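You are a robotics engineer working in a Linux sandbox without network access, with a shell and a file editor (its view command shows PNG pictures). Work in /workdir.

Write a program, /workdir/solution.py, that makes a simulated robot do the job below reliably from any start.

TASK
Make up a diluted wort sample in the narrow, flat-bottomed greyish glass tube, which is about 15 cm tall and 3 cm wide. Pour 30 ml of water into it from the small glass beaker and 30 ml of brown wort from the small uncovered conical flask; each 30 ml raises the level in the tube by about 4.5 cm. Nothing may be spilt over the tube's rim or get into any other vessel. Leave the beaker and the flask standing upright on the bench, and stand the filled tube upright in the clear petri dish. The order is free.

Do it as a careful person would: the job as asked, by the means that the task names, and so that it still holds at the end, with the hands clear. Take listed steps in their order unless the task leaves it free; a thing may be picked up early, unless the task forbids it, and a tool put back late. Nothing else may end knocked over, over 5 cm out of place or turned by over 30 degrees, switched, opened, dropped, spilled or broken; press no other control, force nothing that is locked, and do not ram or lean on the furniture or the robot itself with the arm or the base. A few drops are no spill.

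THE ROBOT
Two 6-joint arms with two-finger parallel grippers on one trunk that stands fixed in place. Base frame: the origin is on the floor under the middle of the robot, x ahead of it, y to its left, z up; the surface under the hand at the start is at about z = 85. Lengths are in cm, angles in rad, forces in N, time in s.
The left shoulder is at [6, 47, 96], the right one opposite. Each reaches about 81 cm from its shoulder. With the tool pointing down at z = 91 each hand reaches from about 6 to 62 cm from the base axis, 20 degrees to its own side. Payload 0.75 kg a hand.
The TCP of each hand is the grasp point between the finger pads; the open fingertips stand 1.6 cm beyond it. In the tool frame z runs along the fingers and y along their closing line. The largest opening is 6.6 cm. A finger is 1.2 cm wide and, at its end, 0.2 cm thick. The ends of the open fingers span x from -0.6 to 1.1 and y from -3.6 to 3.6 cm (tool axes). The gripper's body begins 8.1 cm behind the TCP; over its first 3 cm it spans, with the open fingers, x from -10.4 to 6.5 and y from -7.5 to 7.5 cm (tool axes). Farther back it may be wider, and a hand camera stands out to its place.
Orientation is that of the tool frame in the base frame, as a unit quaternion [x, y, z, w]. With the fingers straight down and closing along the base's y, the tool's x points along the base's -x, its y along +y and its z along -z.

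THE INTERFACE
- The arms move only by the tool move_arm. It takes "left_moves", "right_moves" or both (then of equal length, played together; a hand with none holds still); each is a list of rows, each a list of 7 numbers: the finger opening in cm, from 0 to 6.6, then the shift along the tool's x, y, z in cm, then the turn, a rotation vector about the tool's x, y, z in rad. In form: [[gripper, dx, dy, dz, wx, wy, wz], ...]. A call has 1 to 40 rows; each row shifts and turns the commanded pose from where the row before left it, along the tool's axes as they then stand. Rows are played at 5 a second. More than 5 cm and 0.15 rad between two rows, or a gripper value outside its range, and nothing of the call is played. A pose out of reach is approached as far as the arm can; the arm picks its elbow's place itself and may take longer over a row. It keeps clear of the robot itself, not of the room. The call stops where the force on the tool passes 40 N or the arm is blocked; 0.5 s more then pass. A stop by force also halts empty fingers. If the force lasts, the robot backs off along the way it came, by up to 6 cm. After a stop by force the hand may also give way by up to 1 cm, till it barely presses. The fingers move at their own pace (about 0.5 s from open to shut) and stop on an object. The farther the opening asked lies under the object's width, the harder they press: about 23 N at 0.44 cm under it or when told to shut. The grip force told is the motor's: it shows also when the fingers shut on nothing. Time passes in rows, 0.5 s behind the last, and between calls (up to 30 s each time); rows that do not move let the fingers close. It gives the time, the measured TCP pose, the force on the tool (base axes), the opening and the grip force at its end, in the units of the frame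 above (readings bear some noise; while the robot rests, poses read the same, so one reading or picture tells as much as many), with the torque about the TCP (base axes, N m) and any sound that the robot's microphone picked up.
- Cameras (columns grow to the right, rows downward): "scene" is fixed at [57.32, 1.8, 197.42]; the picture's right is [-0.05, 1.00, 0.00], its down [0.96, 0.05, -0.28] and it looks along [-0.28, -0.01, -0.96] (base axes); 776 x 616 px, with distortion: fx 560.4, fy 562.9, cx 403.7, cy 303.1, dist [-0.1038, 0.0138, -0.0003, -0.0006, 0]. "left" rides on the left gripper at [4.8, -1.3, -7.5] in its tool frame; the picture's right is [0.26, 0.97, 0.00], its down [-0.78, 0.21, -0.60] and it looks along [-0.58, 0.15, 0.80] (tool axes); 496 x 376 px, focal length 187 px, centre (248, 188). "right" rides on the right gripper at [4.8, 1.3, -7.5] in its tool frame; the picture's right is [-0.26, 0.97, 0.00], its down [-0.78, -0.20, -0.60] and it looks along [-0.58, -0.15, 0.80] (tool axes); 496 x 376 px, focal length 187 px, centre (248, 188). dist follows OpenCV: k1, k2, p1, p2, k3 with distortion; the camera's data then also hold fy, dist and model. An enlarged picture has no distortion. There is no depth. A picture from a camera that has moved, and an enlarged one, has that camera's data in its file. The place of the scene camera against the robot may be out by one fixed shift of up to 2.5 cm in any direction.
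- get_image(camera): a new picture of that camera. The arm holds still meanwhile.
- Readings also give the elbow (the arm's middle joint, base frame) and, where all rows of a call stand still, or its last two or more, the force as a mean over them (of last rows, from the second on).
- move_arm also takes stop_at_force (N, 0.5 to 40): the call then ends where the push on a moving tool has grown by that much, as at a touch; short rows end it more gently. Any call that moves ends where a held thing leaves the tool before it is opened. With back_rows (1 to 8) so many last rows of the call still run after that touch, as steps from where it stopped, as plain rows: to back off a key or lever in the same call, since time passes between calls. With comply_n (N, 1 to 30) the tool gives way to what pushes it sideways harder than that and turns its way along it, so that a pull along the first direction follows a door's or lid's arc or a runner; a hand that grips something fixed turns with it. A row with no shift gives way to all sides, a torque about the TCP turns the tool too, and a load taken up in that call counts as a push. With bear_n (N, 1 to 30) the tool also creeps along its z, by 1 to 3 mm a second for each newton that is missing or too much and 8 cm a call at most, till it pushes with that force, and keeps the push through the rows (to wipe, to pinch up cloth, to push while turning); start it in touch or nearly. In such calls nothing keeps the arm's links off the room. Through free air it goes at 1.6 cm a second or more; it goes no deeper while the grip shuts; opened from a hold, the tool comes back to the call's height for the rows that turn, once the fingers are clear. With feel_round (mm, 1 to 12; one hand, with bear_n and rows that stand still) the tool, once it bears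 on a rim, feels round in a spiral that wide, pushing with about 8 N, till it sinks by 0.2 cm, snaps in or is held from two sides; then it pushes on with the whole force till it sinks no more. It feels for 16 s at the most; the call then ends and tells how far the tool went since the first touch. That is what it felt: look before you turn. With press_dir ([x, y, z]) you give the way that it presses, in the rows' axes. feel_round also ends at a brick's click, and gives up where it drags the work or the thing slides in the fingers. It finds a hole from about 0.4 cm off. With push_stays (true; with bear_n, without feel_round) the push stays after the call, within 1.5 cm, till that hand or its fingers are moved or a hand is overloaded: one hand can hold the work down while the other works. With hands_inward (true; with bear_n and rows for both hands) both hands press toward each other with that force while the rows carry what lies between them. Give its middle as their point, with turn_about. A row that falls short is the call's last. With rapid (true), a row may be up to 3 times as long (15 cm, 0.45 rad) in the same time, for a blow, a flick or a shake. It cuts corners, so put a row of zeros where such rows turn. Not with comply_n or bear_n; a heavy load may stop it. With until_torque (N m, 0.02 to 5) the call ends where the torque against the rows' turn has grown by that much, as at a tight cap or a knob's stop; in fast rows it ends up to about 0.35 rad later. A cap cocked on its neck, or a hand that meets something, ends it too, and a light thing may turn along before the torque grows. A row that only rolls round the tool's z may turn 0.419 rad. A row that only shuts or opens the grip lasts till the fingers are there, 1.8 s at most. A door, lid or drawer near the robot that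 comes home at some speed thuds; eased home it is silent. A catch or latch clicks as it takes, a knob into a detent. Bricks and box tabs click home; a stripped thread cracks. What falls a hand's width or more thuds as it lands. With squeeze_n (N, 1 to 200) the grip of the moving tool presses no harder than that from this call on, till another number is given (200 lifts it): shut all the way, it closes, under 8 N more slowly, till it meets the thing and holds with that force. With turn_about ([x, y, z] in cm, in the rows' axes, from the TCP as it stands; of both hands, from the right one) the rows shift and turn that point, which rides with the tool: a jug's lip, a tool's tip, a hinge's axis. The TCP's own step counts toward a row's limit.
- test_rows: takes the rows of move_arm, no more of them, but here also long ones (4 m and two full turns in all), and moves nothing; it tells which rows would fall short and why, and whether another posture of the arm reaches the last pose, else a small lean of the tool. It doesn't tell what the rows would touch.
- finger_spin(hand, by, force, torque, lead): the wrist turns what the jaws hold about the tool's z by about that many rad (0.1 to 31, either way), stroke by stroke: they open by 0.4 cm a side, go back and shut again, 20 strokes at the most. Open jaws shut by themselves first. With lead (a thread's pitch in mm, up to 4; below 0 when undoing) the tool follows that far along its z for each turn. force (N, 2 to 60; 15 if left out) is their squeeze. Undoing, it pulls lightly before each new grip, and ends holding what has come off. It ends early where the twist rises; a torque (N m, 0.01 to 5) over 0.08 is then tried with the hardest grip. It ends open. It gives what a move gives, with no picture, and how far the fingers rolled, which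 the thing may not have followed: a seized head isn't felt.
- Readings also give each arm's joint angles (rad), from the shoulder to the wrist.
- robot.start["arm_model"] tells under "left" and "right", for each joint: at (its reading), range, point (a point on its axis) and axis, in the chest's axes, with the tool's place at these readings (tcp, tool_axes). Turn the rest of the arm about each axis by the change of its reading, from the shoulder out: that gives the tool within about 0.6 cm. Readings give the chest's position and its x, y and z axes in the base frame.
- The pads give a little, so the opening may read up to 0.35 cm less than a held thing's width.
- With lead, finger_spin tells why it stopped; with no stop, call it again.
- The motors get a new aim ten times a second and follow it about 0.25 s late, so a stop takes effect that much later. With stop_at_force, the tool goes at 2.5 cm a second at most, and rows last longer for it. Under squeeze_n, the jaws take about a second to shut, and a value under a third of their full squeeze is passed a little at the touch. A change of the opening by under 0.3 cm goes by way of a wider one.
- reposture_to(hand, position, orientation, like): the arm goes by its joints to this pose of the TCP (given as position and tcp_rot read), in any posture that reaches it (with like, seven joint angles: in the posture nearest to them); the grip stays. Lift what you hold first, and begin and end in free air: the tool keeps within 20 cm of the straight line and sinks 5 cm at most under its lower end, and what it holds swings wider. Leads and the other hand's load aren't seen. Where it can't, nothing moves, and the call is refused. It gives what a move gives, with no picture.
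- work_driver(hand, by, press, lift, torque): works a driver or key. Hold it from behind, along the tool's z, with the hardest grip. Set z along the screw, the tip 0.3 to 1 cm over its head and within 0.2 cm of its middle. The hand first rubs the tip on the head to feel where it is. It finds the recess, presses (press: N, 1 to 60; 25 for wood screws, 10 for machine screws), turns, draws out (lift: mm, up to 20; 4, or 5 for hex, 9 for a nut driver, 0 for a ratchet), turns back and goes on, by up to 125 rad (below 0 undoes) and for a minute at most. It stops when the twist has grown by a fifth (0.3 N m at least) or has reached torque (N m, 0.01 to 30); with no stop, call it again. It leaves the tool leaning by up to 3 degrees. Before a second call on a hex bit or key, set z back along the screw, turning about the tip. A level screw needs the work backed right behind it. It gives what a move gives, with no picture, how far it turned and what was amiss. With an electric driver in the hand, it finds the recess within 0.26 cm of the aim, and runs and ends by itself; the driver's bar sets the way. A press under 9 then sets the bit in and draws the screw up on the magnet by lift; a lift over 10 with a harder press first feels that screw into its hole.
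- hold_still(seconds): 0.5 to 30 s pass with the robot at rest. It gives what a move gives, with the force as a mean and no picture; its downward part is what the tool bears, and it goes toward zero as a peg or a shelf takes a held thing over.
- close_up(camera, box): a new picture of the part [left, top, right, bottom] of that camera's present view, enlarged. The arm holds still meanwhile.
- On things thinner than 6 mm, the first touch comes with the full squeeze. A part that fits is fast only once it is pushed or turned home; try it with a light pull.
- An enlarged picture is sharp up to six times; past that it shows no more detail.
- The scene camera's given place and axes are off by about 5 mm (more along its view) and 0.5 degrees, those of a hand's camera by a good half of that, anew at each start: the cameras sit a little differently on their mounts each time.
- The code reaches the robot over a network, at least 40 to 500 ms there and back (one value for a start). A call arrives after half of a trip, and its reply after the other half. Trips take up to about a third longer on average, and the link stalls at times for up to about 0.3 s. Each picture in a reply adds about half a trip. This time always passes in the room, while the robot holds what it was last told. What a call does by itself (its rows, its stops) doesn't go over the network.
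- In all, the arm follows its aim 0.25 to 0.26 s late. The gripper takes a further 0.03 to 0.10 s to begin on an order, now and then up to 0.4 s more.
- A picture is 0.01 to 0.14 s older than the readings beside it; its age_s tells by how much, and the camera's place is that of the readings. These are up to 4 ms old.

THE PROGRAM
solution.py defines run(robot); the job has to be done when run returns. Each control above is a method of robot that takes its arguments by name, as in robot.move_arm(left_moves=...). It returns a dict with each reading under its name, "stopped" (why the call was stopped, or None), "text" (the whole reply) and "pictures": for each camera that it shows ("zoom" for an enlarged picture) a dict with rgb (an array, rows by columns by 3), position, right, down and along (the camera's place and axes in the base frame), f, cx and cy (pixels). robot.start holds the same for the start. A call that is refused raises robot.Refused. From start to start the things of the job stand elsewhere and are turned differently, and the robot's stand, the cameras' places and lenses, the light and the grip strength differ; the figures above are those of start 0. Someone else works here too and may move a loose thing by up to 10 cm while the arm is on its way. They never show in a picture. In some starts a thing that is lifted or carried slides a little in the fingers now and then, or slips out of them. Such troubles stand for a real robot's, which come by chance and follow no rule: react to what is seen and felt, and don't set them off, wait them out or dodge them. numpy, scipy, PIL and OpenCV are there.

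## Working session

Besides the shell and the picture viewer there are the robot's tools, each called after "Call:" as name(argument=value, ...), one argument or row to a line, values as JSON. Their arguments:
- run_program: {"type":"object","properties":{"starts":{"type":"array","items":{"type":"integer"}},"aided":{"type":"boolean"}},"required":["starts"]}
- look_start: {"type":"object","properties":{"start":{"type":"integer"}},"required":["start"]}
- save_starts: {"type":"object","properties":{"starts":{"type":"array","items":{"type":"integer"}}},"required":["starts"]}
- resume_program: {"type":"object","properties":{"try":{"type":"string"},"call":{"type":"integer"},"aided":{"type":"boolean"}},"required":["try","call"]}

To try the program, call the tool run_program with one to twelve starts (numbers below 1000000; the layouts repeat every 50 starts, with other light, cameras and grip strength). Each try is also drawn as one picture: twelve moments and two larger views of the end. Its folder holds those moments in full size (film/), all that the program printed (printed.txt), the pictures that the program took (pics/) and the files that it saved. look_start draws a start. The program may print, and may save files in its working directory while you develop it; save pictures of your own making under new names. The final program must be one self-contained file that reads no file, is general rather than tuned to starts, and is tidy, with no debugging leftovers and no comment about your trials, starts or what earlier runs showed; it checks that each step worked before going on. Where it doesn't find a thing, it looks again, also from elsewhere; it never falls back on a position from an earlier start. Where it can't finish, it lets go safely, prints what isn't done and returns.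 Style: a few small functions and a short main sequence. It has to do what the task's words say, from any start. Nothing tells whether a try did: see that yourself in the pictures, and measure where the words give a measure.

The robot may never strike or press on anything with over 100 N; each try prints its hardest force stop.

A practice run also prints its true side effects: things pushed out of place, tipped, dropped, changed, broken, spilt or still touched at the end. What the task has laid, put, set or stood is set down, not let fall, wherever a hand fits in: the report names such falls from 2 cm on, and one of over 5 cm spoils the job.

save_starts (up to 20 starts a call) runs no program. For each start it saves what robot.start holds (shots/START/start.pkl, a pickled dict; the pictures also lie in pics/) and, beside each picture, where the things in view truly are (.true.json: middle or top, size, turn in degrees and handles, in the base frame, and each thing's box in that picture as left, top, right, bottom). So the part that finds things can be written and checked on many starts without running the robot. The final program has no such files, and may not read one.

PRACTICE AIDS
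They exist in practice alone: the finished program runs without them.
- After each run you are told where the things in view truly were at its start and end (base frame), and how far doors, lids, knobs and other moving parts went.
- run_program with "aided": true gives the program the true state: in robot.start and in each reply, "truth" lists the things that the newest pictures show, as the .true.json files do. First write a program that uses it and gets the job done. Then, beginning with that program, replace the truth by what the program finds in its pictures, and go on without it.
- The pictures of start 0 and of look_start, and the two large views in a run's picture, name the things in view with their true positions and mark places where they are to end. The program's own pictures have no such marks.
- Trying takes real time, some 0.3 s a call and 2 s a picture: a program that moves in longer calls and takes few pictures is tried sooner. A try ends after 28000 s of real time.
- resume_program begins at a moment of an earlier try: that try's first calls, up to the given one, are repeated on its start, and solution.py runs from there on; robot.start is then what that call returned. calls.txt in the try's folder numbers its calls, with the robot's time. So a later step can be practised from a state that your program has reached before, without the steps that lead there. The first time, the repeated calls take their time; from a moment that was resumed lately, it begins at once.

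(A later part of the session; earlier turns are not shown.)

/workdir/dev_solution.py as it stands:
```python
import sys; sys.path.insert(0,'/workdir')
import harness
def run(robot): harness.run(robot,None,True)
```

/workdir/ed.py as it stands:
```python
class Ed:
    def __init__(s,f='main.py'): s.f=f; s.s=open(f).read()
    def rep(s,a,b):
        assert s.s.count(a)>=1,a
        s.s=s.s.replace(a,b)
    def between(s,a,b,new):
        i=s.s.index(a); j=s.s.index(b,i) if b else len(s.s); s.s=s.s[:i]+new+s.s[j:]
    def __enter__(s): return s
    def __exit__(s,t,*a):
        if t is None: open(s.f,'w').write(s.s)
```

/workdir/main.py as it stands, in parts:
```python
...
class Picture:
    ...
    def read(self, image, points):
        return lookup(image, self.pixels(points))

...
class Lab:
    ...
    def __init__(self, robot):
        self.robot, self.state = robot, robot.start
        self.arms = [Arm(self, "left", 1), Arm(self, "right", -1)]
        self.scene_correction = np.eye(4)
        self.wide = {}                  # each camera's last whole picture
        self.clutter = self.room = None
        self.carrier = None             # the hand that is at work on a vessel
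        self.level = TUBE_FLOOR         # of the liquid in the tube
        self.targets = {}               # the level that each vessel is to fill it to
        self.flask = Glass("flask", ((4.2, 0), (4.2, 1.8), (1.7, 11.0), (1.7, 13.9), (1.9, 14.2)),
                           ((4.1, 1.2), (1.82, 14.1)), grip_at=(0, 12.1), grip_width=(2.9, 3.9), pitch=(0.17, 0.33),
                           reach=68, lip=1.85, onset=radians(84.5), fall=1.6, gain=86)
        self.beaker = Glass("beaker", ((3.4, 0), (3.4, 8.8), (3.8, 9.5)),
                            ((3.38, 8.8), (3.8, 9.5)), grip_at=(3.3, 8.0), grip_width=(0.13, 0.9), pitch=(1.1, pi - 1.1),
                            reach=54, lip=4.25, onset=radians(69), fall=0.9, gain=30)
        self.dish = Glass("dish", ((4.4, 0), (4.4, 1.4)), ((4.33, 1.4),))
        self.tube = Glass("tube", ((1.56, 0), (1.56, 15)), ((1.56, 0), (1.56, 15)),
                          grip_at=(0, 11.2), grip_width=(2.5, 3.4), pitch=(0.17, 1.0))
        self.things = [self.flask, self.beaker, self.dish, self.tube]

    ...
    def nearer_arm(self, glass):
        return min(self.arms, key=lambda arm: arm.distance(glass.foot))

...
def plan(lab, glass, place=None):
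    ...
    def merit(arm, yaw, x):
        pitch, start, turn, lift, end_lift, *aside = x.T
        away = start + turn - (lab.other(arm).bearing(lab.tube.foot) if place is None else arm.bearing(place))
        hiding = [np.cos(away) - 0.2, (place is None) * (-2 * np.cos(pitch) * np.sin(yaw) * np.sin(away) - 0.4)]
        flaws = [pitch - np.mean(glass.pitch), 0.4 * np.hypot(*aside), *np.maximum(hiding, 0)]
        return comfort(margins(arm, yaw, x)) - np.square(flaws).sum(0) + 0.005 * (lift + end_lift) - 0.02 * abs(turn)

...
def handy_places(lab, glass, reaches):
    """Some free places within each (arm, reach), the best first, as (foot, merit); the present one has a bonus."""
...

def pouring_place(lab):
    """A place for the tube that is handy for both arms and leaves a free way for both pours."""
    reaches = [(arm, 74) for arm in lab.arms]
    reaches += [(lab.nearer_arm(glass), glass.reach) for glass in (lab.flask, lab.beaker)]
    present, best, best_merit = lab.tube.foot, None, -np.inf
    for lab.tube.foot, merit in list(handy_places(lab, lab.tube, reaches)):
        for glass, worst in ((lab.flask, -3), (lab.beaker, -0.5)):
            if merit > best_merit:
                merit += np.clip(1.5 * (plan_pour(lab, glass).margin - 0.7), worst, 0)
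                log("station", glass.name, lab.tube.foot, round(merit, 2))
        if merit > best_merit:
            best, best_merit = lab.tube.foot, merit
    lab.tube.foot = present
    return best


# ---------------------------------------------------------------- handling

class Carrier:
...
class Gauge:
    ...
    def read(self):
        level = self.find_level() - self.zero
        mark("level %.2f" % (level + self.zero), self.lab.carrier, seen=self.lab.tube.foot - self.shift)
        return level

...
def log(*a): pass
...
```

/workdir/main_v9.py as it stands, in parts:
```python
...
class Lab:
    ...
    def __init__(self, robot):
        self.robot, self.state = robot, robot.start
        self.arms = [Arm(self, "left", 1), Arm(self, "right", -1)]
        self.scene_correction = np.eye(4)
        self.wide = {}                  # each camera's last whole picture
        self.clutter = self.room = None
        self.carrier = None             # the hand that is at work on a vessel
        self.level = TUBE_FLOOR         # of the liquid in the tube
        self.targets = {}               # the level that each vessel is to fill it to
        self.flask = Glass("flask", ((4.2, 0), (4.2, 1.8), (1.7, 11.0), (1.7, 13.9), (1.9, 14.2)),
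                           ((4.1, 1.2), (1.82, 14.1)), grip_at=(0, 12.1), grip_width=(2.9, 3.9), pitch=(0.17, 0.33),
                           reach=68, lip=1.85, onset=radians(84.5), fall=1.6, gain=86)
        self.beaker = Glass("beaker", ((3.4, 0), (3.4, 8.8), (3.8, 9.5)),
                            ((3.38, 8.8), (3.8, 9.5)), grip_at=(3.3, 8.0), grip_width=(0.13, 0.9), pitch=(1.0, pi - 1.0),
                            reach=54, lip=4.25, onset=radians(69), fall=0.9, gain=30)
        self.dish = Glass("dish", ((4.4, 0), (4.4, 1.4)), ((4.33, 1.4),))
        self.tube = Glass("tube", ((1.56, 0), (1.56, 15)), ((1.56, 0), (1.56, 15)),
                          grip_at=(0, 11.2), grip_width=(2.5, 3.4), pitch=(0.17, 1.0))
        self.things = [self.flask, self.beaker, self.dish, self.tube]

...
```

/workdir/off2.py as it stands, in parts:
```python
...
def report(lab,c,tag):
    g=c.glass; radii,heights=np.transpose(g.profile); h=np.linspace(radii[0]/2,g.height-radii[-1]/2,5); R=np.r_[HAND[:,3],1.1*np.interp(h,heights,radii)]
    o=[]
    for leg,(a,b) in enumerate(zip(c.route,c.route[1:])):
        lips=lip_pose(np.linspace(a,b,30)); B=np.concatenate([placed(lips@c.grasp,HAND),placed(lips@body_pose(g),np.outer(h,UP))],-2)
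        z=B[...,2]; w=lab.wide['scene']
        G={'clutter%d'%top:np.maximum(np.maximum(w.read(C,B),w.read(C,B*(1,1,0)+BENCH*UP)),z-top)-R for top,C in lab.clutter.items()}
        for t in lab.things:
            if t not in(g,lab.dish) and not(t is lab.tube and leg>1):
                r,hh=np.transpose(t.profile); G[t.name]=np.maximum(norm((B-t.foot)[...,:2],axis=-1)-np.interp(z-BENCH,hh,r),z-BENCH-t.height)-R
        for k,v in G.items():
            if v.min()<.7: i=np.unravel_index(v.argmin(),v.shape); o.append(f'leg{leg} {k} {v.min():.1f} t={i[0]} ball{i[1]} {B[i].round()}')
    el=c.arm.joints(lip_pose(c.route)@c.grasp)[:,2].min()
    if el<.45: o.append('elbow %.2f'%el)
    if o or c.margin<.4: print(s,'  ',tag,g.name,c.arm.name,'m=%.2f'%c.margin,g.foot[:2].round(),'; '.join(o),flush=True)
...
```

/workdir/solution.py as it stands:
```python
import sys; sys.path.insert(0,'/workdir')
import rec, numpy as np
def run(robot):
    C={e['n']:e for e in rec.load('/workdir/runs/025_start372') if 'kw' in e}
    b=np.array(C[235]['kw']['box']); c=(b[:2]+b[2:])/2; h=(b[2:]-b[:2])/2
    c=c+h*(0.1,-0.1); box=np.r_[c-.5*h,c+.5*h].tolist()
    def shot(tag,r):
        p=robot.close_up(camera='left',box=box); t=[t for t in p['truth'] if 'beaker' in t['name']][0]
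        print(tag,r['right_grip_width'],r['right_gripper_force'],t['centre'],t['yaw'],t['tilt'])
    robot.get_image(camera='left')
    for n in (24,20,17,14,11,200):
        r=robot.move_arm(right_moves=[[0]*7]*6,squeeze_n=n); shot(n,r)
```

```bash
cd /workdir && python3 - <<'E'
from ed import Ed
with Ed() as e:
    e.rep("pitch=(1.1, pi - 1.1)","pitch=(1.0, pi - 1.0)")
    e.rep("flaws = [pitch - np.mean(glass.pitch), ","flaws = [1.3 * (pitch - np.mean(glass.pitch)), ")
    e.between('def pouring_place','# ---------------------------------------------------------------- handling','''def pouring_place(lab):
    """A place for the tube that is handy for both arms and leaves a free way for both pours and on to the dish."""
    reaches = [(arm, 74) for arm in lab.arms]
    reaches += [(lab.nearer_arm(glass), glass.reach) for glass in (lab.flask, lab.beaker)]
    jobs = ((-3, plan_pour, lab.flask), (-0.5, plan_pour, lab.beaker), (-3, plan, lab.tube, lab.dish.foot))
    present, best, best_merit = lab.tube.foot, None, -np.inf
    for lab.tube.foot, merit in list(handy_places(lab, lab.tube, reaches)):
        for worst, planner, *arguments in jobs:
            if merit > best_merit:
                merit += np.clip(1.5 * (planner(lab, *arguments).margin - 0.7), worst, 0)
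                log("station", arguments[0].name, lab.tube.foot, round(merit, 2))
        if merit > best_merit:
            best, best_merit = lab.tube.foot, merit
    lab.tube.foot = present
    return best


''')
s=open('off2.py').read()
s=s.replace("    if el<.45:","    if g.name=='beaker' and abs(c.grasp[2,2])<np.sin(1.1): o.append('pitch %.2f'%np.arcsin(abs(c.grasp[2,2])))\n    if el<.45:")
open('off2.py','w').write(s)
E
(python3 off2.py 023_start2 022_start10 023_start34 023_start37 018_start14 023_start23 025_start111 > o1.txt & python3 off2.py 025_start425 025_start268 022_start56 022_start59 017_start1 023_start5 016_start24 017_start30 > o2.txt; wait); cat o1.txt o2.txt; cp dev_solution.py solution.py
```

```text
023_start2    pour flask left m=0.31 [50. 40.] leg1 clutter106 0.7 t=3 ball13 [ 48.  37. 104.]
023_start2 moves b42,-22 t39,-9 t54,3
022_start10    stand beaker left m=0.81 [51.  4.] pitch 1.09
022_start10    stand tube left m=0.31 [40. 22.] leg1 clutter106 0.1 t=20 ball0 [ 62.  17. 103.]; elbow 0.36
022_start10 moves b42,12 t40,22 t70,9
023_start34    pour flask left m=0.26 [54. 43.] leg1 clutter106 0.2 t=4 ball13 [ 52.  42. 102.]
023_start34    stand tube left m=0.07 [44. 16.] 
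023_start34 moves t44,16 t69,9
023_start37    stand tube left m=0.36 [57. 14.] 
023_start37 moves b43,17 t40,5 t56,-16
018_start14    stand beaker left m=0.45 [55.  1.] pitch 1.00; elbow 0.40
018_start14    pour beaker left m=0.58 [38.  7.] pitch 1.00
018_start14 moves b38,7 t59,-16
023_start23    pour beaker left m=0.79 [34. 10.] pitch 1.09
023_start23 moves t35,-1 t67,14
025_start111 moves b46,-26 t43,-8 t69,-13
025_start425    pour beaker right m=0.68 [ 44. -11.] pitch 1.00
025_start425 moves t35,-1 t54,4
025_start268    stand tube left m=-0.05 [52. 17.] 
025_start268 moves t36,-16 t47,-10
022_start56 moves t46,-9 t65,-16
022_start59 moves t47,-9 t54,-15
017_start1    pour beaker right m=0.52 [37. -5.] pitch 1.00
017_start1 moves t53,-10 t61,0
023_start5    stand tube left m=0.42 [42. -6.] elbow 0.38
023_start5 moves b47,-20 t41,-6 t69,7
016_start24    stand tube left m=0.10 [52. 11.] leg0 flask 0.2 t=0 ball6 [ 44.  15. 103.]
016_start24 moves t38,-3 t55,-14
017_start30    pour flask left m=0.30 [49. 43.] leg0 clutter106 0.6 t=21 ball3 [ 50.  39. 107.]
017_start30 moves t39,4 b41,26 t54,-11
```

```bash
cd /workdir && V=1 python3 off2.py 022_start10 023_start34 | sed 's/\. / /g; s/  */ /g' | cut -c1-150 | awk '/^plan/{p=$2" "$3" "; sub(/.*\] -?[0-9.]+ \[/,"["); p=p $0; w=""} /^watch/{sub(/.*\] -?[0-9.]+ \[/,"W["); w=$0} /^station/{print $3,$4,$5,$NF,p,w; p=""} /^0/{print}'
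```

```text
022_start10 stand beaker left m=0.79 [51 4.] pitch 1.08
[40 1.5 85 0.77 flask left [1.68 1 1.52 2.15 1.52 0.78 1.69 0.78] W[0.93 1.87 1.49 3.78 4.24]
[40 1.5 85 0.59 beaker left [1.3 1.28 0.84 0.58 0.83 6.6 0.66 3.78] W[0.94 0.99 4.28 3.95 9.05]
[40 1.5 85 0.25 tube left [1.37 0.95 0.48 0.77 0.48 0.57] 
[40 22.5 85 0.72 flask left [1.26 1.03 1.55 1.69 1.55 2.11 2.18 2.06] W[0.97 1.1 0.99 4.5 1.55]
[40 22.5 85 0.67 beaker left [1.11 0.86 0.67 1.86 1.19 3.07 0.92 2.7 ] W[0.93 1.74 3.77 4.28 5.63]
[40 22.5 85 -0.1 tube left [2.07 0.72 0.41 0.19 0.41 0.4 ] 
[53 14.5 85 -2.29 flask left [2.15 0.9 1.56 1.41 1.56 0.78 1.83 0.78] W[-12.01 2.48 1.04 4.72 3.38]
[45.5 21 85 -0.56 flask left [1.77 1 1.78 1.25 1.78 2.21 2.26 1.76] W[ 0.59 2.14 1.18 5.34 -0.05]
[45 3 85.] 0.55 flask left [1.08 1.1 1.18 1.41 1.39 0.78 1.46 0.71] W[0.93 1.35 1.46 4.18 3.79]
[45 3 85.] 0.55 beaker left [1.31 1.47 0.87 0.75 0.87 5.62 0.82 2.66] W[0.92 1.02 4.16 3.79 9 ]
[45 3 85.] -0.02 tube left [0.77 0.49 0.32 0.62 0.32 0.32] 
[50 18.5 85 0.53 flask left [1.78 1.41 1.59 0.96 1.59 0.94 2.09 0.94] W[0.75 1.92 1.54 4.32 0.86]
[50 18.5 85 0.47 beaker left [1.23 1.03 0.66 1.37 0.89 1.65 1.07 1.57] W[0.92 1.41 3.55 4.32 6.36]
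[50 18.5 85 -0.54 tube left [1.72 0.02 0.4 0.6 0.4 0.32] 
022_start10 pour beaker left m=0.59 [42 12.] pitch 1.00
022_start10 stand tube left m=0.41 [40 2.] elbow 0.37
022_start10 moves b42,12 t40,1 t70,9
[44 16.5 85 0.44 flask left [1.94 0.56 1.86 0.21 1.86 2.33 2.2 1.78] W[0.94 1.92 0.99 5.15 0.86]
[44 16.5 85 0.44 beaker left [0.93 0.95 0.81 0.94 0.88 2.14 1.44 3.33] W[0.93 0.99 2.63 3.95 7.97]
[44 16.5 85 -0.55 tube left [1.38 1.58 0.47 0.71 0.47 0.04] 
[48 13.5 85 0.5 flask left [1.99 0.56 1.91 0.26 1.91 0.89 1.99 1.27] W[0.93 1.97 1.51 4.11 1.54]
[48 13.5 85 0.5 beaker left [1.11 1.67 0.82 0.82 0.82 0.96 1.35 1.46] W[0.93 0.98 2.68 4 7.25]
[48 13.5 85 -0.32 tube left [0.96 0.45 0.46 0.58 0.46 0.15] 
[40.5 20.5 85 0.16 flask left [1.97 0.56 1.07 0.18 1.09 2.38 1.51 2.82] W[0.9 1.82 1.49 4.27 0.97]
[40.5 20.5 85 0.16 beaker left [0.99 1.24 0.86 0.98 1.26 1.75 1.84 3.1 ] W[0.96 0.97 1.85 4.51 9.3 ]
[40.5 20.5 85 -0.57 tube left [1.81 1.31 0.51 0.82 0.51 0.22] 
[48 8.5 85 0.34 flask left [1.72 0.5 1.72 0.43 1.72 0.9 1.87 0.73] W[0.93 2.12 1.54 4.37 2.22]
[48 8.5 85 0.14 beaker left [1.15 0.71 0.75 0.56 0.75 0.91 1.15 2.06] W[0.93 1 2.72 4.12 8.35]
[48 8.5 85 -0.96 tube left [ 1.28 0.99 0.37 0.99 0.39 -0.04] 
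[53 14.5 85 0.27 flask left [1.86 0.56 1.49 0.4 1.49 0.81 1.62 0.81] W[0.5 1.39 0.79 4.37 3.53]
[53 14.5 85 -0.23 beaker left [1.19 3.55 0.83 0.41 0.73 0.96 0.49 1.11] W[0.43 0.36 1.84 3.99 5.2 ]
[53 14.5 85 -1.12 tube left [1.1 0.96 0.47 1.15 0.47 0.11] 
[49 18.5 85 -0.21 flask left [1.86 0.56 1.86 0.15 2.04 0.94 2.04 1.35] W[0.93 1.46 0.97 4.23 1.1 ]
[49 18.5 85 -0.21 beaker left [0.96 3.16 0.86 0.88 0.88 0.96 1.28 1.38] W[0.76 0.83 2.5 4.25 5.78]
[49 18.5 85 -0.86 tube left [1.77 1.14 0.55 0.59 0.55 0.26] 
023_start34 pour flask left m=0.26 [54 43.] leg1 clutter106 0.6 t=5 ball13 [ 53 41 102.]
023_start34 pour beaker left m=0.77 [38 4.] pitch 1.06
023_start34 stand tube left m=0.18 [48 14.] 
023_start34 moves t48,13 t69,9
```

```bash
cd /workdir && cp main.py main_v10.py
```

```text
(no output)
```

Call:
run_program(
  starts=[372,111,477,529,581,633,686,738,789],
  aided=true,
)

```text
start 372: the program ran to its end; ended at 644 s after 338 calls; force stops 0; side effects: small wort flask was let fall 4 cm into its place; picture: runs/028_start372/film.png
truly, at the start (base frame, cm): small beaker middle [44.1, -1.7, 89.8], turned 171.0 degrees; comparison tube middle [40.4, 8.2, 92.5], turned -130.0 degrees; culture bench top [55.0, -40.0, 85.0], turned -180.0 degrees; small wort flask middle [42.9, 20.4, 92.1], turned 102.0 degrees; petri dish middle [61.1, -13.0, 85.7], turned 94.0 degrees; paper cover middle [35.5, 59.6, 101.3], turned -177.0 degrees; paper cover middle [47.2, 43.0, 101.0], turned -177.0 degrees; paper cover middle [47.1, 54.5, 100.9], turned -155.0 degrees; large wort flask middle [35.5, 59.6, 93.8], turned -177.0 degrees; paper cover middle [47.4, 67.5, 100.9], turned -157.0 degrees; large wort flask middle [47.2, 43.0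, 93.8], turned -177.0 degrees; large water flask middle [47.1, 54.5, 93.8], turned -155.0 degrees; paper cover middle [39.3, 32.3, 89.3], turned 180.0 degrees; large water flask middle [47.4, 67.5, 93.8], turned -157.0 degrees; bath lid middle [64.8, 47.1, 104.4], turned -160.0 degrees; bath ring middle [64.8, 47.1, 103.2], turned -180.0 degrees
truly, at the end (base frame, cm): small beaker middle [43.3, -30.7, 89.8], turned -158.0 degrees; comparison tube middle [61.2, -12.6, 92.9], turned -153.0 degrees; culture bench top [55.0, -40.0, 85.0], turned -180.0 degrees; small wort flask middle [45.4, 18.4, 92.1], turned 106.0 degrees; petri dish middle [61.1, -13.0, 85.7], turned 94.0 degrees; paper cover middle [39.3, 32.3, 89.3], turned 180.0 degrees; paper cover middle [47.2, 43.0, 101.0], turned -177.0 degrees; paper cover middle [35.5, 59.6, 101.3], turned -177.0 degrees
truly, parts that move: bath temperature dial turns from 0 (shut) to 300 (open) degrees: 0 at the start, 0 to 0 on the way, 0 at the end; second bench drawer slides from 0 (shut) to 360 (open) mm: 30 at the start, 30 to 30 on the way, 30 at the end; hot plate dial turns from 0 (shut) to 270 (open) degrees: 0 at the start, 0 to 0 on the way, 0 at the end; bath power button slides from 0 (shut) to 2 (open) mm: -0 at the start, -0 to -0 on the way, -0 at the end
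Mishap: stopped in row 12 (left hand): the held thing left the tool; the commanded pose is now the measured one
Mishap: stopped in row 10 (left hand): the held thing left the tool; the commanded pose is now the measured one
Mishap: stopped in row 11 (left hand): the held thing left the tool; the commanded pose is now the measured one
Done: the tube stands in the dish, filled to 9.1 cm.

start 111: the program ran to its end; ended at 492 s after 300 calls; force stops 0; side effects: none; picture: runs/028_start111/film.png
truly, at the start (base frame, cm): small beaker middle [40.2, -4.2, 89.8], turned -92.0 degrees; comparison tube middle [44.1, 11.6, 92.5], turned 87.0 degrees; culture bench top [60.0, -30.0, 85.0], turned -180.0 degrees; small wort flask middle [44.7, 29.4, 92.1], turned -145.0 degrees; petri dish middle [70.3, -13.6, 85.7], turned 128.0 degrees; paper cover middle [52.2, 53.0, 101.0], turned -177.0 degrees; paper cover middle [40.5, 69.6, 101.3], turned -177.0 degrees; paper cover middle [44.3, 42.3, 89.3], turned 180.0 degrees; paper cover middle [52.1, 64.5, 100.9], turned -155.0 degrees; thin glass rod middle [61.9, -55.8, 109.2], turned 180.0 degrees; large wort flask middle [52.2, 53.0, 93.8], turned -177.0 degrees; hot plate dial middle [49.4, -63.5, 93.1], turned to 0.0 degrees (shut 0.0, open 270.0); large wort flask middle [40.5, 69.6, 93.8], turned -177.0 degrees; indicator flask middle [61.4, -56.0, 104.5], turned 180.0 degrees; large water flask middle [52.1, 64.5, 93.8], turned -155.0 degrees; paper cover middle [52.4, 77.5, 100.9], turned -157.0 degrees
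truly, at the end (base frame, cm): small beaker middle [46.4, -26.9, 89.8], turned -54.0 degrees; comparison tube middle [70.3, -13.9, 92.9], turned -19.0 degrees; culture bench top [60.0, -30.0, 85.0], turned -180.0 degrees; small wort flask middle [44.9, 29.6, 92.1], turned -145.0 degrees; petri dish middle [70.3, -13.6, 85.7], turned 128.0 degrees; paper cover middle [44.3, 42.3, 89.3], turned 180.0 degrees
truly, parts that move: hot plate dial turns from 0 (shut) to 270 (open) degrees: 0 at the start, 0 to 0 on the way, 0 at the end; third bench drawer slides from 0 (shut) to 360 (open) mm: 0 at the start, 0 to 0 on the way, 0 at the end; bath temperature dial turns from 0 (shut) to 300 (open) degrees: 0 at the start, 0 to 0 on the way, 0 at the end; fourth bench drawer slides from 0 (shut) to 360 (open) mm: 0 at the start, 0 to 0 on the way, 0 at the end; second bench drawer slides from 0 (shut) to 360 (open) mm: 30 at the start, 30 to 30 on the way, 30 at the end
Done: the tube stands in the dish, filled to 10.0 cm.

start 477: the program ran to its end; ended at 65 s after 40 calls; force stops 0; side effects: none; picture: runs/028_start477/film.png
truly, at the start (base frame, cm): small beaker middle [47.3, -0.8, 89.8], turned 105.0 degrees; comparison tube middle [45.8, 12.5, 92.5], turned 68.0 degrees; culture bench top [60.0, -35.0, 85.0], turned 180.0 degrees; small wort flask middle [41.8, 22.3, 92.1], turned 180.0 degrees; petri dish middle [60.6, -14.4, 85.7], turned 122.0 degrees; paper cover middle [40.5, 64.6, 101.3], turned -177.0 degrees; paper cover middle [52.2, 48.0, 101.0], turned -177.0 degrees; paper cover middle [52.1, 59.5, 100.9], turned -156.0 degrees; paper cover middle [44.3, 37.3, 89.3], turned 180.0 degrees; large wort flask middle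 [40.5, 64.6, 93.8], turned -177.0 degrees; large wort flask middle [52.2, 48.0, 93.8], turned -177.0 degrees; large water flask middle [52.1, 59.5, 93.8], turned -156.0 degrees; paper cover middle [52.4, 72.5, 100.9], turned -157.0 degrees; bath lid middle [69.8, 52.1, 104.4], turned -160.0 degrees; bath ring middle [69.8, 52.1, 103.2], turned 180.0 degrees; large water flask middle [52.4, 72.5, 93.8], turned -157.0 degrees
truly, at the end (base frame, cm): small beaker middle [47.3, -0.8, 89.8], turned 105.0 degrees; comparison tube middle [45.8, 12.5, 92.5], turned 68.0 degrees; culture bench top [60.0, -35.0, 85.0], turned 180.0 degrees; small wort flask middle [41.8, 22.3, 92.1], turned 180.0 degrees; petri dish middle [60.6, -14.4, 85.7], turned 122.0 degrees; paper cover middle [44.3, 37.3, 89.3], turned 180.0 degrees
truly, parts that move: bath temperature dial turns from 0 (shut) to 300 (open) degrees: 0 at the start, 0 to 0 on the way, 0 at the end
Mishap: the left fingertips were not seen
/workdir/main.py:660: RuntimeWarning: Mean of empty slice.
  novelty = norm(postures - postures.mean(0), axis=1) + 9
  ret = um.true_divide(
Mishap: the left fingertips were not seen
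Mishap: the left fingertips were not seen
Mishap: the left fingertips were not seen
Mishap: the left fingertips were not seen
Not done: finding the glassware, making room to pour, pouring the wort, pouring the water, standing the tube in the dish

start 529: the program ran to its end; ended at 647 s after 319 calls; force stops 0; side effects: none; picture: runs/028_start529/film.png
truly, at the start (base frame, cm): small beaker middle [39.0, -5.6, 89.8], turned -156.0 degrees; comparison tube middle [34.3, 4.1, 92.5], turned -63.0 degrees; culture bench top [55.0, -40.0, 85.0], turned 180.0 degrees; small wort flask middle [39.2, 15.5, 92.1], turned -31.0 degrees; petri dish middle [68.3, -15.3, 85.7], turned -107.0 degrees; paper cover middle [35.5, 59.6, 101.3], turned -177.0 degrees; paper cover middle [47.2, 43.0, 101.0], turned -177.0 degrees; paper cover middle [47.1, 54.5, 100.9], turned -156.0 degrees; large wort flask middle [35.5, 59.6, 93.8], turned -177.0 degrees; paper cover middle [47.4, 67.5, 100.9], turned -157.0 degrees; large wort flask middle [47.2, 43.0, 93.8], turned -177.0 degrees; large water flask middle [47.1, 54.5, 93.8], turned -156.0 degrees; paper cover middle [39.3, 32.3, 89.3], turned 180.0 degrees; large water flask middle [47.4, 67.5, 93.8], turned -157.0 degrees; bath lid middle [64.8, 47.1, 104.4], turned -160.0 degrees; bath ring middle [64.8, 47.1, 103.2], turned 180.0 degrees
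truly, at the end (base frame, cm): small beaker middle [38.8, -5.4, 89.8], turned -160.0 degrees; comparison tube middle [67.3, -15.3, 92.9], turned -94.0 degrees; culture bench top [55.0, -40.0, 85.0], turned 180.0 degrees; small wort flask middle [39.6, 15.3, 92.1], turned -31.0 degrees; petri dish middle [68.3, -15.3, 85.7], turned -107.0 degrees; paper cover middle [39.3, 32.3, 89.3], turned 180.0 degrees; paper cover middle [47.2, 43.0, 101.0], turned -177.0 degrees; paper cover middle [35.5, 59.6, 101.3], turned -177.0 degrees
truly, parts that move: bath temperature dial turns from 0 (shut) to 300 (open) degrees: 0 at the start, 0 to 0 on the way, 0 at the end; bath power button slides from 0 (shut) to 2 (open) mm: -0 at the start, -0 to -0 on the way, -0 at the end; second bench drawer slides from 0 (shut) to 360 (open) mm: 30 at the start, 30 to 30 on the way, 30 at the end; third bench drawer slides from 0 (shut) to 360 (open) mm: 0 at the start, 0 to 0 on the way, 0 at the end
Done: the tube stands in the dish, filled to 9.8 cm.

start 581: the program ran to its end; ended at 594 s after 346 calls; force stops 0; side effects: none; picture: runs/028_start581/film.png
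truly, at the start (base frame, cm): small beaker middle [37.4, 2.6, 89.8], turned 20.0 degrees; comparison tube middle [51.7, 20.5, 92.5], turned -153.0 degrees; culture bench top [55.0, -30.0, 85.0], turned -180.0 degrees; small wort flask middle [35.6, 29.2, 92.1], turned -67.0 degrees; petri dish middle [64.3, -3.5, 85.7], turned 44.0 degrees; paper cover middle [47.2, 53.0, 101.0], turned -177.0 degrees; paper cover middle [35.5, 69.6, 101.3], turned -177.0 degrees; paper cover middle [39.3, 42.3, 89.3], turned 180.0 degrees; paper cover middle [47.1, 64.5, 100.9], turned -155.0 degrees; thin glass rod middle [56.9, -55.8, 109.2], turned 180.0 degrees; large wort flask middle [47.2, 53.0, 93.8], turned -177.0 degrees; indicator flask middle [56.4, -56.0, 104.5], turned 180.0 degrees; hot plate dial middle [44.4, -63.5, 93.1], turned to 0.0 degrees (shut 0.0, open 270.0); large wort flask middle [35.5, 69.6, 93.8], turned -177.0 degrees; large water flask middle [47.1, 64.5, 93.8], turned -155.0 degrees; bath lid middle [64.8, 39.5, 104.4], turned -126.0 degrees
truly, at the end (base frame, cm): small beaker middle [42.3, -22.6, 89.8], turned 35.0 degrees; comparison tube middle [63.8, -3.5, 92.9], turned 176.0 degrees; culture bench top [55.0, -30.0, 85.0], turned -180.0 degrees; small wort flask middle [35.7, 28.7, 92.1], turned -67.0 degrees; petri dish middle [64.3, -3.5, 85.7], turned 44.0 degrees; paper cover middle [39.3, 42.3, 89.3], turned 180.0 degrees
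truly, parts that move: hot plate dial turns from 0 (shut) to 270 (open) degrees: 0 at the start, 0 to 0 on the way, 0 at the end; bath temperature dial turns from 0 (shut) to 300 (open) degrees: 0 at the start, 0 to 0 on the way, 0 at the end; bath power button slides from 0 (shut) to 2 (open) mm: -0 at the start, -0 to -0 on the way, -0 at the end; second bench drawer slides from 0 (shut) to 360 (open) mm: 30 at the start, 30 to 30 on the way, 30 at the end
Done: the tube stands in the dish, filled to 8.8 cm.

start 633: the program ran to its end; ended at 589 s after 321 calls; force stops 0; side effects: none; picture: runs/028_start633/film.png
truly, at the start (base frame, cm): small beaker middle [36.8, -6.6, 89.8], turned -97.0 degrees; comparison tube middle [38.5, 16.9, 92.5], turned 50.0 degrees; culture bench top [55.0, -30.0, 85.0], turned -180.0 degrees; small wort flask middle [48.7, 20.6, 92.1], turned -106.0 degrees; petri dish middle [55.7, -2.3, 85.7], turned -176.0 degrees; paper cover middle [47.2, 53.0, 101.0], turned -177.0 degrees; paper cover middle [35.5, 69.6, 101.3], turned -177.0 degrees; paper cover middle [39.3, 42.3, 89.3], turned 180.0 degrees; paper cover middle [47.1, 64.5, 100.9], turned -155.0 degrees; thin glass rod middle [56.9, -55.8, 109.2], turned 180.0 degrees; large wort flask middle [47.2, 53.0, 93.8], turned -177.0 degrees; indicator flask middle [56.4, -56.0, 104.5], turned 180.0 degrees; hot plate dial middle [44.4, -63.5, 93.1], turned to 0.0 degrees (shut 0.0, open 270.0); large wort flask middle [35.5, 69.6, 93.8], turned -177.0 degrees; large water flask middle [47.1, 64.5, 93.8], turned -155.0 degrees; bath lid middle [64.8, 39.5, 104.4], turned -126.0 degrees
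truly, at the end (base frame, cm): small beaker middle [37.4, -6.6, 89.8], turned -92.0 degrees; comparison tube middle [55.9, -2.6, 92.9], turned 32.0 degrees; culture bench top [55.0, -30.0, 85.0], turned -180.0 degrees; small wort flask middle [49.0, 20.6, 92.1], turned -109.0 degrees; petri dish middle [55.7, -2.3, 85.7], turned -176.0 degrees; paper cover middle [39.3, 42.3, 89.3], turned 180.0 degrees
truly, parts that move: hot plate dial turns from 0 (shut) to 270 (open) degrees: 0 at the start, 0 to 0 on the way, 0 at the end; bath power button slides from 0 (shut) to 2 (open) mm: -0 at the start, -0 to -0 on the way, -0 at the end; bath temperature dial turns from 0 (shut) to 300 (open) degrees: 0 at the start, 0 to 0 on the way, 0 at the end; second bench drawer slides from 0 (shut) to 360 (open) mm: 30 at the start, 30 to 30 on the way, 30 at the end
Done: the tube stands in the dish, filled to 9.6 cm.

start 686: the program ran to its end; ended at 437 s after 198 calls; force stops 6, the hardest at 40 N; side effects: colour tube tipped; water bath is still touched; picture: runs/028_start686/film.png
truly, at the start (base frame, cm): small beaker middle [51.1, -7.7, 89.8], turned -20.0 degrees; comparison tube middle [44.5, 9.3, 92.5], turned -19.0 degrees; culture bench top [55.0, -30.0, 85.0], turned -180.0 degrees; small wort flask middle [39.3, 22.4, 92.1], turned -83.0 degrees; petri dish middle [64.2, 4.3, 85.7], turned -51.0 degrees; paper cover middle [47.2, 53.0, 101.0], turned -177.0 degrees; paper cover middle [35.5, 69.6, 101.3], turned -177.0 degrees; paper cover middle [39.3, 42.3, 89.3], turned 180.0 degrees; paper cover middle [47.1, 64.5, 100.9], turned -155.0 degrees; thin glass rod middle [56.9, -55.8, 109.2], turned 180.0 degrees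; large wort flask middle [47.2, 53.0, 93.8], turned -177.0 degrees; indicator flask middle [56.4, -56.0, 104.5], turned 180.0 degrees; hot plate dial middle [44.4, -63.5, 93.1], turned to 0.0 degrees (shut 0.0, open 270.0); large wort flask middle [35.5, 69.6, 93.8], turned -177.0 degrees; large water flask middle [47.1, 64.5, 93.8], turned -155.0 degrees; bath lid middle [64.8, 39.5, 104.4], turned -126.0 degrees
truly, at the end (base frame, cm): small beaker middle [42.0, -24.1, 89.8], turned -5.0 degrees; comparison tube middle [36.1, -0.8, 86.5], turned 64.0 degrees; culture bench top [55.0, -30.0, 85.0], turned -180.0 degrees; small wort flask middle [39.3, 22.4, 92.1], turned -83.0 degrees; petri dish middle [64.2, 4.3, 85.7], turned -51.0 degrees; bath power button middle [55.4, 16.7, 95.2], slid to -0.0 (shut 0.0, open 0.2); bath lid middle [64.8, 21.9, 104.4], turned -132.0 degrees; bath ring middle [64.8, 21.9, 103.2], turned -180.0 degrees; bath temperature dial middle [54.7, 22.4, 94.9], turned to 0.0 degrees (shut 0.0, open 300.0); bath lid middle [79.6, 21.9, 104.4], turned -155.0 degrees; bath ring middle [79.6, 21.9, 103.2], turned -180.0 degrees; bath lid middle [64.8, 39.5, 104.4], turned -126.0 degrees; bath ring middle [64.8, 39.5, 103.2], turned -180.0 degrees; water bath middle [71.8, 39.5, 97.2], turned -180.0 degrees; bath lid middle [79.6, 39.5, 104.4], turned -149.0 degrees; bath ring middle [79.6, 39.5, 103.2], turned -180.0 degrees
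truly, parts that move: hot plate dial turns from 0 (shut) to 270 (open) degrees: 0 at the start, 0 to 0 on the way, 0 at the end; bath temperature dial turns from 0 (shut) to 300 (open) degrees: 0 at the start, 0 to 0 on the way, 0 at the end; bath power button slides from 0 (shut) to 2 (open) mm: -0 at the start, -0 to -0 on the way, -0 at the end; second bench drawer slides from 0 (shut) to 360 (open) mm: 30 at the start, 30 to 30 on the way, 30 at the end
Mishap: the left hand fell short
Mishap: stopped in row 1 (left hand): the force on the tool passed its limit at 40 N (the readings are from after the stop); the commanded pose is now the measured one
Mishap: stopped in row 4 (left hand): the force on the tool passed its limit at 40 N (the readings are from after the stop); the commanded pose is now the measured one
Mishap: row 1 steps farther than a row can; nothing moved
Mishap: row 1 steps farther than a row can; nothing moved
Mishap: row 1 steps farther than a row can; nothing moved
Mishap: row 1 steps farther than a row can; nothing moved
Mishap: row 1 steps farther than a row can; nothing moved
Mishap: row 1 steps farther than a row can; nothing moved
Mishap: row 1 steps farther than a row can; nothing moved
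Not done: making room to pour, pouring the wort, pouring the water, standing the tube in the dish

start 738: the program ran to its end; ended at 569 s after 318 calls; force stops 0; side effects: none; picture: runs/028_start738/film.png
truly, at the start (base frame, cm): small beaker middle [33.0, -1.2, 89.8], turned 108.0 degrees; comparison tube middle [40.9, 9.3, 92.5], turned -106.0 degrees; culture bench top [55.0, -40.0, 85.0], turned 180.0 degrees; small wort flask middle [42.4, 21.2, 92.1], turned 114.0 degrees; petri dish middle [67.0, -12.8, 85.7], turned 63.0 degrees; paper cover middle [35.5, 59.6, 101.3], turned -177.0 degrees; paper cover middle [47.2, 43.0, 101.0], turned -177.0 degrees; paper cover middle [47.1, 54.5, 100.9], turned -156.0 degrees; large wort flask middle [35.5, 59.6, 93.8], turned -177.0 degrees; paper cover middle [47.4, 67.5, 100.9], turned -157.0 degrees; large wort flask middle [47.2, 43.0, 93.8], turned -177.0 degrees; large water flask middle [47.1, 54.5, 93.8], turned -156.0 degrees; paper cover middle [39.3, 32.3, 89.3], turned 180.0 degrees; large water flask middle [47.4, 67.5, 93.8], turned -157.0 degrees; bath lid middle [64.8, 47.1, 104.4], turned -160.0 degrees; bath ring middle [64.8, 47.1, 103.2], turned 180.0 degrees
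truly, at the end (base frame, cm): small beaker middle [33.2, -1.4, 89.8], turned 109.0 degrees; comparison tube middle [66.9, -12.8, 92.9], turned -92.0 degrees; culture bench top [55.0, -40.0, 85.0], turned 180.0 degrees; small wort flask middle [42.3, 20.7, 92.1], turned 114.0 degrees; petri dish middle [67.0, -12.8, 85.7], turned 63.0 degrees; paper cover middle [39.3, 32.3, 89.3], turned 180.0 degrees; paper cover middle [47.2, 43.0, 101.0], turned -177.0 degrees; paper cover middle [35.5, 59.6, 101.3], turned -177.0 degrees
truly, parts that move: bath temperature dial turns from 0 (shut) to 300 (open) degrees: 0 at the start, 0 to 0 on the way, 0 at the end; bath power button slides from 0 (shut) to 2 (open) mm: -0 at the start, -0 to -0 on the way, -0 at the end; second bench drawer slides from 0 (shut) to 360 (open) mm: 30 at the start, 30 to 30 on the way, 30 at the end; third bench drawer slides from 0 (shut) to 360 (open) mm: 0 at the start, 0 to 0 on the way, 0 at the end
Done: the tube stands in the dish, filled to 9.3 cm.

start 789: the program ran to its end; ended at 587 s after 325 calls; force stops 4, the hardest at 40 N; side effects: none; picture: runs/028_start789/film.png
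truly, at the start (base frame, cm): small beaker middle [37.6, -3.9, 89.8], turned 75.0 degrees; comparison tube middle [43.3, 13.2, 92.5], turned -45.0 degrees; culture bench top [55.0, -30.0, 85.0], turned -180.0 degrees; small wort flask middle [37.4, 26.7, 92.1], turned -161.0 degrees; petri dish middle [58.3, -15.7, 85.7], turned 116.0 degrees; paper cover middle [47.2, 53.0, 101.0], turned -177.0 degrees; paper cover middle [35.5, 69.6, 101.3], turned -177.0 degrees; paper cover middle [39.3, 42.3, 89.3], turned 180.0 degrees; paper cover middle [47.1, 64.5, 100.9], turned -155.0 degrees; thin glass rod middle [56.9, -55.8, 109.2], turned 180.0 degrees; large wort flask middle [47.2, 53.0, 93.8], turned -177.0 degrees; indicator flask middle [56.4, -56.0, 104.5], turned 180.0 degrees; hot plate dial middle [44.4, -63.5, 93.1], turned to 0.0 degrees (shut 0.0, open 270.0); large wort flask middle [35.5, 69.6, 93.8], turned -177.0 degrees; large water flask middle [47.1, 64.5, 93.8], turned -155.0 degrees; bath lid middle [64.8, 39.5, 104.4], turned -126.0 degrees
truly, at the end (base frame, cm): small beaker middle [38.1, -4.3, 89.8], turned 87.0 degrees; comparison tube middle [58.4, -15.7, 92.9], turned -92.0 degrees; culture bench top [55.0, -30.0, 85.0], turned -180.0 degrees; small wort flask middle [38.1, 26.1, 92.1], turned -159.0 degrees; petri dish middle [58.3, -15.7, 85.7], turned 116.0 degrees; paper cover middle [39.3, 42.3, 89.3], turned 180.0 degrees
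truly, parts that move: hot plate dial turns from 0 (shut) to 270 (open) degrees: 0 at the start, 0 to 0 on the way, 0 at the end; bath power button slides from 0 (shut) to 2 (open) mm: -0 at the start, -0 to -0 on the way, -0 at the end; bath temperature dial turns from 0 (shut) to 300 (open) degrees: 0 at the start, 0 to 0 on the way, 0 at the end; second bench drawer slides from 0 (shut) to 360 (open) mm: 30 at the start, 30 to 30 on the way, 30 at the end; third bench drawer slides from 0 (shut) to 360 (open) mm: 0 at the start, 0 to 0 on the way, 0 at the end; fourth bench drawer slides from 0 (shut) to 360 (open) mm: 0 at the start, 0 to 0 on the way, 0 at the end
Done: the tube stands in the dish, filled to 9.0 cm.
```

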